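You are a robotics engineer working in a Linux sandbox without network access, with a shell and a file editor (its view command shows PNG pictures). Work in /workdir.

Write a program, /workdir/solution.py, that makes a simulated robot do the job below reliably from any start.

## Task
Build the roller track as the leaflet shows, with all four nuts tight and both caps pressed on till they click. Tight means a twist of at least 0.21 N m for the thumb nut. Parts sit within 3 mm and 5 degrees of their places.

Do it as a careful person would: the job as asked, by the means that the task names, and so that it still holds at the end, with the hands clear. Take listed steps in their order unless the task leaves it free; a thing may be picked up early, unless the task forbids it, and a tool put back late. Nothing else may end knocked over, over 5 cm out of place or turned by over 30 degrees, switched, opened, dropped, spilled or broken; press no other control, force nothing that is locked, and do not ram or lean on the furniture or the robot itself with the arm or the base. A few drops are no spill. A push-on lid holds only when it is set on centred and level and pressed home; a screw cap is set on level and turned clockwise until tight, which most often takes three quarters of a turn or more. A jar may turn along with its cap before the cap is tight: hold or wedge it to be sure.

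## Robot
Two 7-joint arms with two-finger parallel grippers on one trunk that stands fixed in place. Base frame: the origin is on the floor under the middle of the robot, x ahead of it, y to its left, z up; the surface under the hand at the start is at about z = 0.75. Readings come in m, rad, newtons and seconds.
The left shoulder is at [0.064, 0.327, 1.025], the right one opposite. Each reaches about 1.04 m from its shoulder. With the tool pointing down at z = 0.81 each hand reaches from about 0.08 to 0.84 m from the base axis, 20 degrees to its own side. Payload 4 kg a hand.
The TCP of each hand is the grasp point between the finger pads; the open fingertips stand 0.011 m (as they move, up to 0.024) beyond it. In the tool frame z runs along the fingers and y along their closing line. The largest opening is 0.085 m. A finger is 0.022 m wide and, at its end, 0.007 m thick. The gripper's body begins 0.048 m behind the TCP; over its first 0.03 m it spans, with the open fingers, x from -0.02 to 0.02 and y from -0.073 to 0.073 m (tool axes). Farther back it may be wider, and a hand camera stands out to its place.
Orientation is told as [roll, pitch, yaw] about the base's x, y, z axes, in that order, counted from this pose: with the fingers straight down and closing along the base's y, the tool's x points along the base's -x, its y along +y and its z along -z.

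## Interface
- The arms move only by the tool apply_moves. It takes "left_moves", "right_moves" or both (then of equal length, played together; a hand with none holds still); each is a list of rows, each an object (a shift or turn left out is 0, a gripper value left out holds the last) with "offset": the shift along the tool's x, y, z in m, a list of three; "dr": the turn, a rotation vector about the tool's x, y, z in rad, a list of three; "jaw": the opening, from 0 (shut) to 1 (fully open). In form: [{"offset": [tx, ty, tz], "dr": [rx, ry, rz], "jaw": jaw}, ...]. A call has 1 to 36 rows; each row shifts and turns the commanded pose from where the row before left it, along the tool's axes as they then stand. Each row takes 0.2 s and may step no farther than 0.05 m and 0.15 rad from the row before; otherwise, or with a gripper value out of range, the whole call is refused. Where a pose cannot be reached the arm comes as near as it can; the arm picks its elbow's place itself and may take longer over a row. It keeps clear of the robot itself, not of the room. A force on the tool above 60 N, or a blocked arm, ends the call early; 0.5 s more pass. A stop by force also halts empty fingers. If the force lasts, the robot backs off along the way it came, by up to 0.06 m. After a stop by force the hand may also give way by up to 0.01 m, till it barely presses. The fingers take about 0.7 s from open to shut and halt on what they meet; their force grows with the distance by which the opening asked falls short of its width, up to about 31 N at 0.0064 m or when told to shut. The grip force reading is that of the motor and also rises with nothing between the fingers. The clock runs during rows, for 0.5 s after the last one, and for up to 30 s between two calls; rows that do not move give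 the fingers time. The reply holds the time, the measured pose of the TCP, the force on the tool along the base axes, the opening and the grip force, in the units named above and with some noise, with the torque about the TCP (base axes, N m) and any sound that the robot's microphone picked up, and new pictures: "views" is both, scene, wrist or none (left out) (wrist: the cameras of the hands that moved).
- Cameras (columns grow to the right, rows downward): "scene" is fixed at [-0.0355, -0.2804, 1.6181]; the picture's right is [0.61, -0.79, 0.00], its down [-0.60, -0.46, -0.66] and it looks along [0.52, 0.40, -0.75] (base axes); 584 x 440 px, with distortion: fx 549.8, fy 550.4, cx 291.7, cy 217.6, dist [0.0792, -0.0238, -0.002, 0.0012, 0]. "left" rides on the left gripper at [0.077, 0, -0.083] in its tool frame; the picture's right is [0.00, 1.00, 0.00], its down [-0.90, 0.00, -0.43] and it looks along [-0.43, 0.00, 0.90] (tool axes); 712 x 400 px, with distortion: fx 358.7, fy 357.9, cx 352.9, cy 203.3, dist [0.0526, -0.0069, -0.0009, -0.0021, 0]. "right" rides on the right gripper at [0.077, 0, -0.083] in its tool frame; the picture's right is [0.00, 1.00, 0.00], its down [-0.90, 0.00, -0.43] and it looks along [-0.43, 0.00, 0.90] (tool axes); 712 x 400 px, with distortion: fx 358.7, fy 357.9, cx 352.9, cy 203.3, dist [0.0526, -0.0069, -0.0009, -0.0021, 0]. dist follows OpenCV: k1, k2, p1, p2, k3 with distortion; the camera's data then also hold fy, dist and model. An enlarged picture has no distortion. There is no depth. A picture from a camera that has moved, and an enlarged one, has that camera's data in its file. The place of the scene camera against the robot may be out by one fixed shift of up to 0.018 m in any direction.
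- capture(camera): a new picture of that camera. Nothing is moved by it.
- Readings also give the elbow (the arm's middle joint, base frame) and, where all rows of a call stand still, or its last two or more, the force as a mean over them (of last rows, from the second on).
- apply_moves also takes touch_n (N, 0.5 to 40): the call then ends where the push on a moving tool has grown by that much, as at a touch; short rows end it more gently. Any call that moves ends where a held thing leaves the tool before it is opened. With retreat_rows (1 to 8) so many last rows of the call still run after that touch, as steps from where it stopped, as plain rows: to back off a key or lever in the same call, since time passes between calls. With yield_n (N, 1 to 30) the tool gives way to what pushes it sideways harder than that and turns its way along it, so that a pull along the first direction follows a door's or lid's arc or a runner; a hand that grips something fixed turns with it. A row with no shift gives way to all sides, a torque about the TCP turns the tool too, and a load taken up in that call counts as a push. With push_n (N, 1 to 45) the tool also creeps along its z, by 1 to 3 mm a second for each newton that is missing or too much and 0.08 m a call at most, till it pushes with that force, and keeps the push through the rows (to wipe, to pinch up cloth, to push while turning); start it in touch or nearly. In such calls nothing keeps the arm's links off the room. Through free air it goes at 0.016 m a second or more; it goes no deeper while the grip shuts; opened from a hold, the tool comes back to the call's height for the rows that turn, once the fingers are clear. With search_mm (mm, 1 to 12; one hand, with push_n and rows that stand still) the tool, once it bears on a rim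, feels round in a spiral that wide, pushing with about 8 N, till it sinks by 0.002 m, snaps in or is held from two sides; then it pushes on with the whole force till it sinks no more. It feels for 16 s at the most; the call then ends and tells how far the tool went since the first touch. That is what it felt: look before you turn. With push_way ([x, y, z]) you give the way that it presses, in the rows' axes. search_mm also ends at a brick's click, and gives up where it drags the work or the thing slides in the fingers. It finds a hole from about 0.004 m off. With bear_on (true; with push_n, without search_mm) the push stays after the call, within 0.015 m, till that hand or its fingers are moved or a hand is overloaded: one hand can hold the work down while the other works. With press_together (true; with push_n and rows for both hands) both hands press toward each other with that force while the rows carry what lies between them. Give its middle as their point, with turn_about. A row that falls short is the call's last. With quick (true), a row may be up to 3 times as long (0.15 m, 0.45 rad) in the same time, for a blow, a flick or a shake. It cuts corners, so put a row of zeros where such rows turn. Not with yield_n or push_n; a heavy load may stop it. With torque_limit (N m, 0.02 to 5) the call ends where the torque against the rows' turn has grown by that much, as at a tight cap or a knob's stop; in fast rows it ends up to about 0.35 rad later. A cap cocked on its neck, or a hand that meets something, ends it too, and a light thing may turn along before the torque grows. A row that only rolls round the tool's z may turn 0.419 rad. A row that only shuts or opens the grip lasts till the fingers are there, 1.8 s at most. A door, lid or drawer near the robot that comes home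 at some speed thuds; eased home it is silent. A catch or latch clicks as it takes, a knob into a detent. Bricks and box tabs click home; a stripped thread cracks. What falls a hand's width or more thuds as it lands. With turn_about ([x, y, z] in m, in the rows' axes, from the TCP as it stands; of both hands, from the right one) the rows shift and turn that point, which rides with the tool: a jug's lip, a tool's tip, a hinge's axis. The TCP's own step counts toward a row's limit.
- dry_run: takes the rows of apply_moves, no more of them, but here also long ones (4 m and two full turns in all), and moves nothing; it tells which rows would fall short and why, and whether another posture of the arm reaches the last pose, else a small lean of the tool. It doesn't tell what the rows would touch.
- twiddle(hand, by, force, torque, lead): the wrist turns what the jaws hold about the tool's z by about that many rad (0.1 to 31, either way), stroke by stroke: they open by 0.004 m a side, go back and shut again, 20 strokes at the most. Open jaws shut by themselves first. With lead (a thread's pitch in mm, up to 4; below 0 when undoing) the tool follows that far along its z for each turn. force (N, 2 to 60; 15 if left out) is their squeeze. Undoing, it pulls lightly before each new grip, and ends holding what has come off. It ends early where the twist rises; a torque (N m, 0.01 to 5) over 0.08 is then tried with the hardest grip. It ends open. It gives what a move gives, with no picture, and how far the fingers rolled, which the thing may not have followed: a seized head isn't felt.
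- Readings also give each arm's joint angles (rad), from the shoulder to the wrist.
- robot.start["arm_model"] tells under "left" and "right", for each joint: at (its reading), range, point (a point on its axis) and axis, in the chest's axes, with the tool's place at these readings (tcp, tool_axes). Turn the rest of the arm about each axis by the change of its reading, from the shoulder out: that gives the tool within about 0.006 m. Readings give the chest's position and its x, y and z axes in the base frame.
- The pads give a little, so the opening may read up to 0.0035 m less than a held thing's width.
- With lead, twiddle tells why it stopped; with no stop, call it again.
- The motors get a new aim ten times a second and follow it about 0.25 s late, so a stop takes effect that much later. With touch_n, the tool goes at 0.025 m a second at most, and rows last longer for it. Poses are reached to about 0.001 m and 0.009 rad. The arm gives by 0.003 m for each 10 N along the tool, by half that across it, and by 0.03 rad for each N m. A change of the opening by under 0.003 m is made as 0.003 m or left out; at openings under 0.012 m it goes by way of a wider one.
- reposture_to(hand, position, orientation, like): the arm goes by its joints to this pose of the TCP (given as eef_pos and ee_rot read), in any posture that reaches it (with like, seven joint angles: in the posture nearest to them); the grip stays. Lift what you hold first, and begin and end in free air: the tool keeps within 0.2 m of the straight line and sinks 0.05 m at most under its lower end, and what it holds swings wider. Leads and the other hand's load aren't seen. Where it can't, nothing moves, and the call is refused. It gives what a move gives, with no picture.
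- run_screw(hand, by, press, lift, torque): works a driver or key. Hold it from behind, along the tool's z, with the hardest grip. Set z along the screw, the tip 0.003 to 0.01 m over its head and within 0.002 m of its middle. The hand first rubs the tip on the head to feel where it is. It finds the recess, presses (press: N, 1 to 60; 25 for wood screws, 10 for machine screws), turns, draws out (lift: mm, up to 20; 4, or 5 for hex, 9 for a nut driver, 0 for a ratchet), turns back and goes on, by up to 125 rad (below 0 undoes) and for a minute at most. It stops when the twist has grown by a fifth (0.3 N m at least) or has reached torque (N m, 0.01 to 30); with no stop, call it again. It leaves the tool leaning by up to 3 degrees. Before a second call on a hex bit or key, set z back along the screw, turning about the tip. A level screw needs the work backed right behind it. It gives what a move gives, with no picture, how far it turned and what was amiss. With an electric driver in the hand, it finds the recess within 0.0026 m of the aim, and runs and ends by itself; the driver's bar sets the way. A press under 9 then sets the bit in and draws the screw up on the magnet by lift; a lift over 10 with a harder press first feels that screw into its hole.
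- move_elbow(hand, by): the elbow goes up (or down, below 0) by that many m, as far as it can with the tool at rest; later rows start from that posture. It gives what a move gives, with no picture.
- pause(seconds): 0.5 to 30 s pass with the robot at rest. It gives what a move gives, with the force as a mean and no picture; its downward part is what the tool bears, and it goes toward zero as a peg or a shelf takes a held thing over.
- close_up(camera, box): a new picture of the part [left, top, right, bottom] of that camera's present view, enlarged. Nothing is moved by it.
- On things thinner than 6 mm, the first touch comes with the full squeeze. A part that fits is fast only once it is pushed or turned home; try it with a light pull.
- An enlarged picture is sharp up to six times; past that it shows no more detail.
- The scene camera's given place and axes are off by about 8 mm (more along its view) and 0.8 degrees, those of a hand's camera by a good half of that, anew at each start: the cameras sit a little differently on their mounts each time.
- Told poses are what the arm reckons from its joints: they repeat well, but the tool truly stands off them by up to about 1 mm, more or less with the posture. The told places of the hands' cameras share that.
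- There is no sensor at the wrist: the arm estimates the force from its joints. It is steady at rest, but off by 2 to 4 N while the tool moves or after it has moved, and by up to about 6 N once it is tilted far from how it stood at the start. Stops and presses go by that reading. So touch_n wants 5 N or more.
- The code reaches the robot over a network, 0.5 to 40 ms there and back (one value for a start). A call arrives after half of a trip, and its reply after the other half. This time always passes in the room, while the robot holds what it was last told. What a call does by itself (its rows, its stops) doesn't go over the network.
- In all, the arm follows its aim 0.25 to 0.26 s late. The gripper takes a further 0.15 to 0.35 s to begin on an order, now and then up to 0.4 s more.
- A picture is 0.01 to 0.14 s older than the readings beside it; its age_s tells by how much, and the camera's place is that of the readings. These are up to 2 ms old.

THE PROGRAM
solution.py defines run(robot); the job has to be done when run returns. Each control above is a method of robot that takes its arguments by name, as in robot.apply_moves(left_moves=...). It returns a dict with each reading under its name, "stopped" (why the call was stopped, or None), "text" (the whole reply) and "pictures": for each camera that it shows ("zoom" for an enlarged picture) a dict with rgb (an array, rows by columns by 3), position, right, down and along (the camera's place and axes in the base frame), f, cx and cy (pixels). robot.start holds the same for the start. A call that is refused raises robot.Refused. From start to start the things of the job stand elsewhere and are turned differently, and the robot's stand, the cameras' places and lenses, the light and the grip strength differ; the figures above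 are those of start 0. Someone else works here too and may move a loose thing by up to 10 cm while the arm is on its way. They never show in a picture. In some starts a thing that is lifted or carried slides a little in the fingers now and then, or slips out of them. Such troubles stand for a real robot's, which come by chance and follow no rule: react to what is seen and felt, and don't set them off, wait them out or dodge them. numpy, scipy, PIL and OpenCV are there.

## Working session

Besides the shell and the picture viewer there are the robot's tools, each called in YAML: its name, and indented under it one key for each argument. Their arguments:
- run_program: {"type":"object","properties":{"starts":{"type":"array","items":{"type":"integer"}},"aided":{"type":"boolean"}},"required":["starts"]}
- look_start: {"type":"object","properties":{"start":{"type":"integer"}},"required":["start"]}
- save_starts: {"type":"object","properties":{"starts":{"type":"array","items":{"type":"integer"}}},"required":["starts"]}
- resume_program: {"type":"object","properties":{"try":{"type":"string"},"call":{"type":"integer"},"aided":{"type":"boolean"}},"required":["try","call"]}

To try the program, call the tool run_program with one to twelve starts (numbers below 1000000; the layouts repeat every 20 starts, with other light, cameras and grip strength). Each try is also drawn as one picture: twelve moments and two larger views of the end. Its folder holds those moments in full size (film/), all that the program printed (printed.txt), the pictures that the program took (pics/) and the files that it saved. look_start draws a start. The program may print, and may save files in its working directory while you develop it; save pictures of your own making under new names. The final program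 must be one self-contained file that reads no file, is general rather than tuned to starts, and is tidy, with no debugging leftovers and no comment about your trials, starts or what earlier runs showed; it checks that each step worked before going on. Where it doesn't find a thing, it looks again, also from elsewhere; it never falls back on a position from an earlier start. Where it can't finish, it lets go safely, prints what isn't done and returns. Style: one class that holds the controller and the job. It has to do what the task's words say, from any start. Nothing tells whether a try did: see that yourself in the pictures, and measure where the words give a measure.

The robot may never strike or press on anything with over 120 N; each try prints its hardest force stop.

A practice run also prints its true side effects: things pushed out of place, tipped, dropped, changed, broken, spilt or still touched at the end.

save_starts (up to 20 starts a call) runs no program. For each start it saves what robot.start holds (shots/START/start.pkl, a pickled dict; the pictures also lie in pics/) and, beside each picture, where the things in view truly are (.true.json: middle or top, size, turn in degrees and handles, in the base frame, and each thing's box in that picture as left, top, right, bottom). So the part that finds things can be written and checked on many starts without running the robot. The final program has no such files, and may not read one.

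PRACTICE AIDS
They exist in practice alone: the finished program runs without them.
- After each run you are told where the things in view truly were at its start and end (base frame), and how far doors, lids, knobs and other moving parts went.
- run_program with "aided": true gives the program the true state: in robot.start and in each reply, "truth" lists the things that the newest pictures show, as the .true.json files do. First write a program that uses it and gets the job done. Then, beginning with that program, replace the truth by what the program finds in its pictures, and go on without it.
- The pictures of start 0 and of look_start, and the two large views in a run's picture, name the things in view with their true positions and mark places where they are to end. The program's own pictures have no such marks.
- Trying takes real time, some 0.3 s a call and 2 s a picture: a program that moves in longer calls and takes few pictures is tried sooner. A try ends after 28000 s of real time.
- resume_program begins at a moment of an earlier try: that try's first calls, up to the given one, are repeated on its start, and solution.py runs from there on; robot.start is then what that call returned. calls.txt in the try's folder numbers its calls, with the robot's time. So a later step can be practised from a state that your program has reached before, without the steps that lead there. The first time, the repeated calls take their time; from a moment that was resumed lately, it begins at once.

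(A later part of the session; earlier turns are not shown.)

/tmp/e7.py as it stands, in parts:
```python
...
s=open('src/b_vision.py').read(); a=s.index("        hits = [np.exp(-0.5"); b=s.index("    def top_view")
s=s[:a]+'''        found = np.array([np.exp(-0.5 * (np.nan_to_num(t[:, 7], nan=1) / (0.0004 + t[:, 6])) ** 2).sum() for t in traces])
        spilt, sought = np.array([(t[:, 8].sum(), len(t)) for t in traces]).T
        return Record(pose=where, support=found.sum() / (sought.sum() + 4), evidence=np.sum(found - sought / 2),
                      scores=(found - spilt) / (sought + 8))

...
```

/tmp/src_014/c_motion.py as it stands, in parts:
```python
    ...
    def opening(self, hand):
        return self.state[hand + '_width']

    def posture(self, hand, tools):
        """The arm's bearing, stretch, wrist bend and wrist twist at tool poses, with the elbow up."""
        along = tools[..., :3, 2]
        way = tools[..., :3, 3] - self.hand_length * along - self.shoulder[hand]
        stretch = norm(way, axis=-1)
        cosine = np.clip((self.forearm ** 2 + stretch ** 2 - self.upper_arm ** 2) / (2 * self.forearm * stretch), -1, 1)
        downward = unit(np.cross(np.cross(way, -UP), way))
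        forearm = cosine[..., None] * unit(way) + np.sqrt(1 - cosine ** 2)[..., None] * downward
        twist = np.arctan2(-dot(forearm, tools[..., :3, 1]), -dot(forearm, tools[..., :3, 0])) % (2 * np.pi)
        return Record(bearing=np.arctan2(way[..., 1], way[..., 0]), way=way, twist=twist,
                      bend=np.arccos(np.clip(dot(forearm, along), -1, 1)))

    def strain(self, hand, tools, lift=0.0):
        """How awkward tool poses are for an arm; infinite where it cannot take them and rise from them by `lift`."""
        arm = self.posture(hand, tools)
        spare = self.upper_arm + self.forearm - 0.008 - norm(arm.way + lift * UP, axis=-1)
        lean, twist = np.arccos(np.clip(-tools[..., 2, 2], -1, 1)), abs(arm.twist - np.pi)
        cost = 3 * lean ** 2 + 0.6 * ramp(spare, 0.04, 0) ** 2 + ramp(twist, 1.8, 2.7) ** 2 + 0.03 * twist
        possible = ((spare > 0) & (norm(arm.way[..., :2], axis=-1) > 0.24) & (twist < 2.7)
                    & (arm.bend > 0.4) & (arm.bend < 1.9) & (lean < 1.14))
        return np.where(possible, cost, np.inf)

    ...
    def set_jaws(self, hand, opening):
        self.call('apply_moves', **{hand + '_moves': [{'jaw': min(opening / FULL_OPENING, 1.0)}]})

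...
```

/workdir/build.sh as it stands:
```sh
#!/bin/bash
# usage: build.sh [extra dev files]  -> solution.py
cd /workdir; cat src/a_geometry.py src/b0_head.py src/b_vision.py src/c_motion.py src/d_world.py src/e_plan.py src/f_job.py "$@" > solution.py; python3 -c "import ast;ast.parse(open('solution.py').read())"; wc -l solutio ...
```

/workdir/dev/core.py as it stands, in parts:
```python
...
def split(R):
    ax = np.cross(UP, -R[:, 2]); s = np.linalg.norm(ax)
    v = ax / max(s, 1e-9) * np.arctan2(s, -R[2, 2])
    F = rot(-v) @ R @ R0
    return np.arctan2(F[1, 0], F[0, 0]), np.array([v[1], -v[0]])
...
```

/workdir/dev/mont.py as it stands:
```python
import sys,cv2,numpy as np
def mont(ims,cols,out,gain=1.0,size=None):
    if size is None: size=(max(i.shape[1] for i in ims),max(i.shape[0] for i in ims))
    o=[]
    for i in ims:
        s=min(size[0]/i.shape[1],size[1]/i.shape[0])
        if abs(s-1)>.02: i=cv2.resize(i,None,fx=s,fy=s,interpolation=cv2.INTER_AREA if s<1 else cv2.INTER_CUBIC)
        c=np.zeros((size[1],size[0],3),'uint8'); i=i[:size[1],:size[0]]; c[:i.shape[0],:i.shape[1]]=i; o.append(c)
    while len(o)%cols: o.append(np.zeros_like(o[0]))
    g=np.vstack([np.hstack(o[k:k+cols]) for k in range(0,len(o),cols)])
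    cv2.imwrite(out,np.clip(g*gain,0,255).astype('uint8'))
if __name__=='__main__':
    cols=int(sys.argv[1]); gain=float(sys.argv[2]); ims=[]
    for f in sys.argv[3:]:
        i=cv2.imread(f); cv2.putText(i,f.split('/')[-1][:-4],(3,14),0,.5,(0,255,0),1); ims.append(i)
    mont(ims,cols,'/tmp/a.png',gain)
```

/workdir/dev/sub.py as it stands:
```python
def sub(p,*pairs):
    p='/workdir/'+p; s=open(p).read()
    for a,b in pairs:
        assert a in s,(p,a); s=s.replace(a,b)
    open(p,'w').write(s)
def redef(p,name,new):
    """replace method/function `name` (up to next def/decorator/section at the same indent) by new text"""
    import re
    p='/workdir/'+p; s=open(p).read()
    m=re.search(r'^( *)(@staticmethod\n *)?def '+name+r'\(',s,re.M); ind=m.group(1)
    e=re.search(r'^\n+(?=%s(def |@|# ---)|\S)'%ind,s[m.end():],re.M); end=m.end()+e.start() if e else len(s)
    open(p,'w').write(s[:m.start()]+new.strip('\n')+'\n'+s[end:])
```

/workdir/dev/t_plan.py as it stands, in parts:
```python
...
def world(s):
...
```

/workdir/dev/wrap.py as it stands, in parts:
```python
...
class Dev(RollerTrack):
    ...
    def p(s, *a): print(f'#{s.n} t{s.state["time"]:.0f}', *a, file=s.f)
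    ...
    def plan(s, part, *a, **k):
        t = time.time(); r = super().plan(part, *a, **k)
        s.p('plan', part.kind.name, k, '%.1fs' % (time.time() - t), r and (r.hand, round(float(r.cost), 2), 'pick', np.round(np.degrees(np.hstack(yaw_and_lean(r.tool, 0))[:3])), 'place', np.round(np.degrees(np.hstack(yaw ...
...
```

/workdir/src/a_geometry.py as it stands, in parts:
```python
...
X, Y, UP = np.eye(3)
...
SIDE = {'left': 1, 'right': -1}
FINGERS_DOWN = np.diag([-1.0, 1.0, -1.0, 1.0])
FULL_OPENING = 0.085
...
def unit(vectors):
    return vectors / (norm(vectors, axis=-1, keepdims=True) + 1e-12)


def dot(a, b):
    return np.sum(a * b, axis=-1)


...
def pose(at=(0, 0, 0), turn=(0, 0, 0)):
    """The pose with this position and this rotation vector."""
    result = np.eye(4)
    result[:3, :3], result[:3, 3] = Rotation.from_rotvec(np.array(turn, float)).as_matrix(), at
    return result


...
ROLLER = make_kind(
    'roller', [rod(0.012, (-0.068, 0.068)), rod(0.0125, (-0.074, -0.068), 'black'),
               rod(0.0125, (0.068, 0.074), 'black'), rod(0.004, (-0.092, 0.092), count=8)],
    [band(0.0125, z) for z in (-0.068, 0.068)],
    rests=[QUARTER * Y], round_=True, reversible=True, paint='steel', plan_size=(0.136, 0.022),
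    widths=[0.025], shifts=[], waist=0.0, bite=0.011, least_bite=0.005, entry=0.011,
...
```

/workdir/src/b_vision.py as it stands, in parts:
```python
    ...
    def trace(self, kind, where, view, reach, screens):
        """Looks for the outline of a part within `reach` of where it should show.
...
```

```bash
cd /workdir; cat dev/t_plan.py; cat dev/off.py; cat dev/sub.py; cat dev/ev.sh
```

```text
exec(open('/workdir/dev/off.py').read())
from scipy.spatial import cKDTree
K={'steel roller':ROLLER,'guide rail':RAIL,'thumb nut':NUT,'end stop':STOP,'peg cap':CAP}
def world(s):
    st=pickle.load(open(f'/workdir/shots/{s}/start.pkl','rb')); d=RollerTrack(Record(start=st))
    th={tuple(t['centre']):t for f in glob.glob(f'/workdir/shots/{s}/pics/*.true.json') for t in json.load(open(f))['things']}.values()
    d.surface=.758; d.parked=set(SIDE)
    for t in th:
        if t['name']=='track frame': d.move_frame(pose((*t['centre'][:2],.758))); d.back_edge=t['centre'][0]+.11
        elif t['name'] in K:
            k=K[t['name']]; yaw=np.radians(t['yaw']+(90 if k in(ROLLER,STOP) else 0)); d.parts.append(Record(kind=k,seat=None,pose=pose(t['centre'],yaw*UP)@pose(turn=turn_of(k.rests[0]))))
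    return d
def outline(p):
    h=cv2.convexHull(placed(p.pose,p.kind.corners)[:,:2].astype('f4'))[:,0]; return h,np.vstack([np.linspace(a,b,int(norm(a-b)/.002)+2) for a,b in zip(h,np.roll(h,-1,0))])
def gap(d,p):
    h,o=outline(p); g=1
    for q in d.known():
        if q is p or getattr(q,'seat',None) is not None: continue
        h2,o2=outline(q)
        if cv2.intersectConvexConvex(h*1000,h2*1000)[0]>0: return -1,q
        x=cKDTree(o2).query(o)[0].min()
        if x<g: g,w=x,q
    return g,w
def show(r): return r and (r.hand[0],round(float(r.cost),1),r.room,np.round(r.grip[:3,3]*1e3).tolist(),np.round(np.degrees(norm(yaw_and_lean(r.tool,0)[1]))).item())
if __name__=='__main__':
  rng=np.random.default_rng(int(sys.argv[1])); out=[]
  for s in map(int,sys.argv[2:]):
    d=world(s); plain=[]
    for k in LEAFLET_ORDER:
        if k is NUT and d.frame.pose[0,3]>.6: d.move_frame(pose((.585,*d.frame.pose[1:3,3])))
        for seat,p in zip(k.seats,sorted([p for p in d.parts if p.kind is k],key=lambda p:p.pose[0,3])):
            t=time.time(); r=d.plan(p,[d.frame.pose@seat]); g=gap(d,p)[0]
            if not r or r.cost>2.5 or r.room<.01: plain.append((k.name[-4:],round(float(g),3),show(r)))
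            keep=p.pose
            for n in range(0 if k is ROLLER else 60):
                a=rng.uniform(0,7); p.pose=nudged(keep,rng.uniform(.05,.1)*np.array([np.cos(a),np.sin(a),0])); g,w=gap(d,p)
                if .002<g<.022:
                    t=time.time(); r=d.plan(p,[d.frame.pose@seat]); r2=r or d.plan(p,pose((.5,-.25,.758))@spins(12)@k.rests[0],final=False)
                    out.append((k.name,w.kind.name,g,bool(r),bool(r2),time.time()-t)); break
            p.seat=seat; p.pose=d.frame.pose@seat
    print(s,plain,flush=True)
  for k in LEAFLET_ORDER[1:]: print(k.name,' '.join(f"{o[1][-4:]}{o[2]*1e3:.0f}{'' if o[3] else '(aside)' if o[4] else '(NONE)'}" for o in sorted(out) if o[0]==k.name),'tmax %.0f'%max([o[5] for o in out if o[0]==k.name]+[0]))
# offline harness with the real class: exec(open('/workdir/dev/off.py').read())
import sys,pickle,time,json,os,glob; sys.path.insert(0,'/workdir/dev')
from mont import mont
_p=sorted(glob.glob('/workdir/src/*.py'))
exec(''.join(open(f).read() for f in _p)+open('/workdir/dev/wrap.py').read())
def entries(run):
    f=open(f'/workdir/runs/{run}/log.pkl','rb')
    while True:
        try: e=pickle.load(f)
        except EOFError: return
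        yield from e if isinstance(e,list) else [e]
def restore(d,v):
    w=v.state['world']; d.state=v.state; d.mount=w['mount']; d.gain=w['gain']; d.surface=w['surface']; K={k.name:k for k in LEAFLET_ORDER}
    d.calibrated=set(SIDE); d.frame=Record(kind=FRAME,pose=w['frame']); d.parts=[Record(kind=K[n],pose=p,seat=s,home=False,turned=0,views=[]) for n,p,s in w['parts']]
    h=w['held']; d.held=h and Record(hand=h[1],grip=h[2].copy(),width=K[h[0]].widths[0],part=Record(kind=K[h[0]])); d.truth=v.truth or d.truth
def offline(run):
    s=int(run.split('start')[1].split('_')[0]); st=pickle.load(open(f'/workdir/shots/{s%20}/start.pkl','rb'))
    cwd=os.getcwd(); os.chdir('/tmp'); d=Dev(Record(start=st)); os.chdir(cwd); d.f=sys.stdout
    d.things=json.load(open(f'/workdir/shots/{s%20}/pics/000_scene.true.json'))['things']; d.truth=d.things
    out=[]
    for e in entries(run):
        for k,p in e['pictures'].items():
            h=e['args'].get('camera',k)
            if h=='scene': continue
            d.state=e; w=d.make_view(h,p); w.truth=e.get('truth'); w.zoom=k=='zoom'; w.opening=e[h+'_width']; w.n=e['n']; w.state=e; out.append(w)
    return d,out
def draw(v,view,items,gain=None,reach=.001,fingers=False,screens=[]):
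    gain=gain or 130/np.median(view.rgb)
    im=np.clip(view.rgb[...,::-1]*gain,0,255).astype('uint8').copy(); cam=v.camera(view)
    for kind,T in items:
        t=v.trace(kind,T,view,reach,screens)
        for r in t:
            u=project(view,cam,r[:3])[0]; ok=abs(r[7])<.0004+r[6]
            cv2.circle(im,(int(u[0]*8),int(u[1]*8)),8,(0,255,0) if ok else (0,0,255),-1,cv2.LINE_AA,3)
    if fingers:
        for b in finger_blocks(view.opening):
            c=project(view,cam,placed(view.tool,b.corners))[0]; cv2.polylines(im,[cv2.convexHull(np.clip(c,-2000,2000).astype('i4'))],True,(255,0,255),1)
    return im
def prep(r):
    d,V=offline(r); p=d.p; d.p=lambda *a:None; V0=[v for v in V if not v.zoom]
    m=[i for i,v in enumerate(V0) if v.hand!=V0[0].hand][0]
    for W in (V0[:m],V0[m:2*m]):
        h=W[0].hand; d.balance(h,W[:4]); d.overview=W[:4]; d.find_frame(); d.match_camera(h,W)
    d.overview=V0[:4]+V0[m:m+4]; d.find_frame(); d.p=p; return d,V,{v.n:v for v in V}
def truth(v,kind,near):
    ts=[t for t in v.truth if t['name']==NAMES.get(kind.name,kind.name)]; return min(ts,key=lambda t:norm(np.array(t['centre'])-near))
def crop(d,v,items,point,half,size=420,pts=None):
    im=draw(d,v,[]); cam=d.camera(v); u,z=project(v,cam,point); h=int(half*v.focal[0]/z); s=size/(2*h)
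    c=cv2.resize(cv2.getRectSubPix(im,(2*h,2*h),(float(u[0]),float(u[1]))),(size,size),interpolation=cv2.INTER_CUBIC)
    for k,T in items:
        for t in d.trace(k,T,v,.001,[]):
            w=(project(v,cam,t[:3])[0]-u+h)*s; cv2.circle(c,(int(w[0]),int(w[1])),2,(0,255,0) if abs(t[7])<.0004 else (0,0,255),-1)
    return c
def survey_views(V,n,k=8):
    """The 8 overview views of the survey that ended at call n."""
    W=[v for v in V if not v.zoom and v.n<=n and v.tool[2,3]>1.02 and abs(v.tool[2,2])>.995]
    return W[-k:]
def topimg(d,views,h=None,box=(.25,.95,-.55,.5),scale=3):
    h=d.surface if h is None else h
    im=np.dstack([d.top_view(views,h,[v.rgb[...,k]*d.gain[v.hand][k] for v in views]) for k in (2,1,0)])
    i0,i1=[int((x-.2)/CELL) for x in box[:2]]; j0,j1=[int((y+.66)/CELL) for y in box[2:]]
    im=np.clip(im[i0:i1,j0:j1][::-1,::-1]*150,0,255).astype('uint8'); return cv2.resize(im,None,fx=scale,fy=scale,interpolation=cv2.INTER_CUBIC)
def load(run,*ranges):
    global entries
    e0=entries; entries=lambda r:(e for e in e0(r) if any(lo<=e['n']<=hi for lo,hi in ranges))
    try: return offline(run)
    finally: entries=e0
def sub(p,*pairs):
    p='/workdir/'+p; s=open(p).read()
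    for a,b in pairs:
        assert a in s,(p,a); s=s.replace(a,b)
    open(p,'w').write(s)
def redef(p,name,new):
    """replace method/function `name` (up to next def/decorator/section at the same indent) by new text"""
    import re
    p='/workdir/'+p; s=open(p).read()
    m=re.search(r'^( *)(@staticmethod\n *)?def '+name+r'\(',s,re.M); ind=m.group(1)
    e=re.search(r'^\n+(?=%s(def |@|# ---)|\S)'%ind,s[m.end():],re.M); end=m.end()+e.start() if e else len(s)
    open(p,'w').write(s[:m.start()]+new.strip('\n')+'\n'+s[end:])
#!/bin/bash
# events of a run: ev.sh RUN [grep pattern] [width]
grep -v '^#[0-9]* t[0-9]*     ' /workdir/runs/$1/trace.txt | grep -E "${2:-.}" | sed 's/ true yaw/ ty/; s/np.float64//g; s/array//g; s/  */ /g' | cut -c1-${3:-170}
```

```bash
cd /workdir; cp -r src /tmp/src_015; python3 - <<'E'
exec(open('/workdir/dev/sub.py').read())
redef('src/c_motion.py','posture','''
    def posture(self, hand, tools):
        """The arm's bearing, reach, wrist bend (in all, and downward) and wrist twist at tool poses, with the elbow up."""
        along = tools[..., :3, 2]
        way = tools[..., :3, 3] - self.hand_length * along - self.shoulder[hand]
        stretch = norm(way, axis=-1, keepdims=True)
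        cosine = np.clip((self.forearm ** 2 + stretch ** 2 - self.upper_arm ** 2) / (2 * self.forearm * stretch), -1, 1)
        level = unit(np.cross(UP, way))
        forearm = cosine * unit(way) + np.sqrt(1 - cosine ** 2) * np.cross(level, unit(way))
        twist = np.arctan2(-dot(forearm, tools[..., :3, 1]), -dot(forearm, tools[..., :3, 0])) % (2 * np.pi)
        return Record(bearing=np.arctan2(way[..., 1], way[..., 0]), way=way, twist=twist,
                      bend=np.arccos(np.clip(dot(forearm, along), -1, 1)), droop=dot(np.cross(level, forearm), along))
''')
sub('src/c_motion.py',("& (arm.bend > 0.4) & (arm.bend < 1.9) & (lean < 1.14))","& (arm.bend > 0.4) & (arm.bend < 1.9) & (arm.droop > 0.1) & (lean < 1.14))"))
E
cat > /tmp/t.py <<'E'
exec(open('/workdir/dev/t_plan.py').read().split("if __name__")[0])
import re
d=world(0)
# compare posture model with logged joints
rows=[]
for f in glob.glob('/workdir/runs/01[45]*/trace.txt'):
    for l in open(f):
        m=re.search(r'apply (\w) \[([^]]*)\] \[([^]]*)\].* q \[([^]]*)\]',l)
        if m:
            h='left' if m[1]=='l' else 'right'; p,r,q=[np.array(x.split(),float) for x in m.groups()[1:]]
            T=pose(p,Rotation.from_euler('xyz',r).as_rotvec())@FINGERS_DOWN; a=d.posture(h,T)
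            rows.append((a.droop,a.bend,q[5],q[4],(a.twist-(np.pi-SIDE[h]*q[6])+np.pi)%(2*np.pi)-np.pi))
rows=np.array(rows); print(len(rows))
for lo,hi in [(-1,0),(0,.1),(.1,.2),(.2,.3),(.3,.4),(.4,.5),(.5,.7),(.7,1.01)]:
    r=rows[(rows[:,0]>lo)&(rows[:,0]<=hi)]
    if len(r): print(lo,hi,len(r),'q6 min/med',r[:,2].min(),np.median(r[:,2]),'neg',(r[:,2]<0).sum(),'tw err',np.percentile(abs(r[:,4]),[50,95,100]).round(2))
E
python3 /tmp/t.py
```

```text
9030
-1 0 75 q6 min/med -1.7 -0.6 neg 61 tw err [1.64 2.55 2.59]
0 0.1 6 q6 min/med 0.0 0.6499999999999999 neg 0 tw err [0.04 0.68 0.83]
0.1 0.2 3 q6 min/med 0.6 0.8 neg 0 tw err [0.04 0.13 0.14]
0.2 0.3 13 q6 min/med 0.3 0.3 neg 0 tw err [0.43 1.03 1.03]
0.3 0.4 56 q6 min/med 0.3 0.5 neg 0 tw err [0.32 0.85 0.97]
0.4 0.5 199 q6 min/med 0.4 0.5 neg 0 tw err [0.15 0.64 0.86]
0.5 0.7 996 q6 min/med 0.5 0.7 neg 0 tw err [0.18 0.56 0.78]
0.7 1.01 7682 q6 min/med -2.1 1.2 neg 10 tw err [0.18 0.44 2.77]
```

```bash
cd /workdir; cat > /tmp/t.py <<'E'
exec(open('/workdir/dev/t_plan.py').read().split("if __name__")[0])
import re,collections
d=world(0); c=collections.defaultdict(list)
for f in glob.glob('/workdir/runs/01[2-5]*/trace.txt'):
    for l in open(f):
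        m=re.search(r'apply (\w) \[([^]]*)\] \[([^]]*)\].* q \[([^]]*)\]',l)
        if m:
            h='left' if m[1]=='l' else 'right'; p,r,q=[np.array(x.split(),float) for x in m.groups()[1:]]
            T=pose(p,Rotation.from_euler('xyz',r).as_rotvec())@FINGERS_DOWN; a=d.posture(h,T)
            if a.droop<.25: c[f.split('/')[3]].append((l.split()[0],round(float(a.droop),2),float(q[5])))
for k in sorted(c): print(k,len(c[k]),c[k][:4],c[k][-1])
E
python3 /tmp/t.py
```

```text
012_start23 2 [('#410', 0.08, 0.2), ('#411', -0.04, 0.1)] ('#411', -0.04, 0.1)
012_start25 10 [('#405', 0.04, 0.6), ('#406', 0.0, 0.6), ('#409', -0.12, 0.7), ('#410', -0.17, 0.7)] ('#419', 0.24, 0.7)
012_start27 2 [('#299', 0.25, 0.4), ('#300', 0.25, 0.4)] ('#300', 0.25, 0.4)
012_start39 5 [('#381', 0.23, 0.4), ('#383', 0.15, 0.3), ('#384', 0.12, 0.3), ('#385', 0.12, 0.3)] ('#386', 0.14, 0.3)
014_start44 2 [('#257', 0.24, 0.3), ('#258', 0.23, 0.3)] ('#258', 0.23, 0.3)
014_start45 6 [('#537', 0.06, 0.7), ('#538', 0.01, 0.7), ('#541', -0.13, 0.7), ('#542', -0.11, 0.7)] ('#544', 0.07, 0.7)
014_start54 7 [('#355', 0.01, 0.6), ('#356', -0.27, 0.7), ('#357', -0.32, 0.8), ('#358', -0.32, 0.8)] ('#362', 0.2, 0.6)
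015_start62 31 [('#412', -0.21, -0.3), ('#413', -0.57, -0.7), ('#414', -0.62, -0.8), ('#415', -0.62, -0.8)] ('#748', -0.42, -0.5)
015_start64 32 [('#515', 0.01, 0.0), ('#516', -0.16, -0.2), ('#517', -0.35, -0.4), ('#519', -0.34, -0.5)] ('#724', -0.32, -0.4)
015_start65 9 [('#522', -0.09, 0.3), ('#523', -0.31, 0.5), ('#524', -0.33, 0.6), ('#525', -0.33, 0.6)] ('#542', 0.23, 0.9)
015_start67 3 [('#339', 0.24, 0.3), ('#340', 0.21, 0.3), ('#341', 0.21, 0.3)] ('#341', 0.21, 0.3)
```

```bash
cd /workdir; sed -i 's/(arm.droop > 0.1)/(arm.droop > -0.1)/' src/c_motion.py
cat > dev/drops.py <<'E'

import os
START = int(os.getcwd().split('start')[-1].split('_')[0]) if 'start' in os.getcwd() else -1
RNG = np.random.default_rng(START + 1)
CHANCE = {'roller': .08, 'guide rail': .72, 'thumb nut': .35, 'end stop': .6, 'cap': .4}
class Dev(Dev):
    arm = False; drops = 0
    def pick_up(s, plan):
        super().pick_up(plan); k = plan.part.kind.name
        s.count = getattr(s, 'count', {}); s.arm = RNG.random() < CHANCE[k] and s.count.get(k, 0) < 4 and plan.final
        if s.arm: s.count[k] = s.count.get(k, 0) + 1
    def call(s, control, **k):
        if s.arm and control == 'apply_moves' and s.held:
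            s.arm = False; h = s.held.hand; rows = k[h + '_moves']; n = min(len(rows) - 1, int(RNG.integers(0, 5)))
            rows[n]['jaw'] = (s.opening(h) + .012) / FULL_OPENING; k[h + '_moves'] = rows[:n + 4]
            super().call(control, **k); s.set_jaws(h, 0)
            raise RuntimeError(f'INJECTED drop of {s.held.part.kind.name} row {n}')
        return super().call(control, **k)
    def screw_down(s, nut): nut.home = True
    def report(s, t):
        s.p('TROUBLE', t)
        if 'INJECTED' not in str(t): print(f'{s.state["time"]:.0f} {t}'[:70])
    def survey(s):
        super().survey()
        s.p('loose', [(p.kind.name[-4:], p.pose[:3, 3].round(3).tolist(), p.pose[2, :3].round(2).tolist()) for p in s.parts if p.seat is None and (abs(p.pose[2, :3] - p.kind.rests[0][2, :3]).max() > .1 and p.kind is not ROLLER or p.pose[2, 3] > .79 + .03 * (p.kind is ROLLER))])
PATIENCE = 9
E
./build.sh dev/wrap.py dev/drops.py
```

```text
1350 solution.py
```

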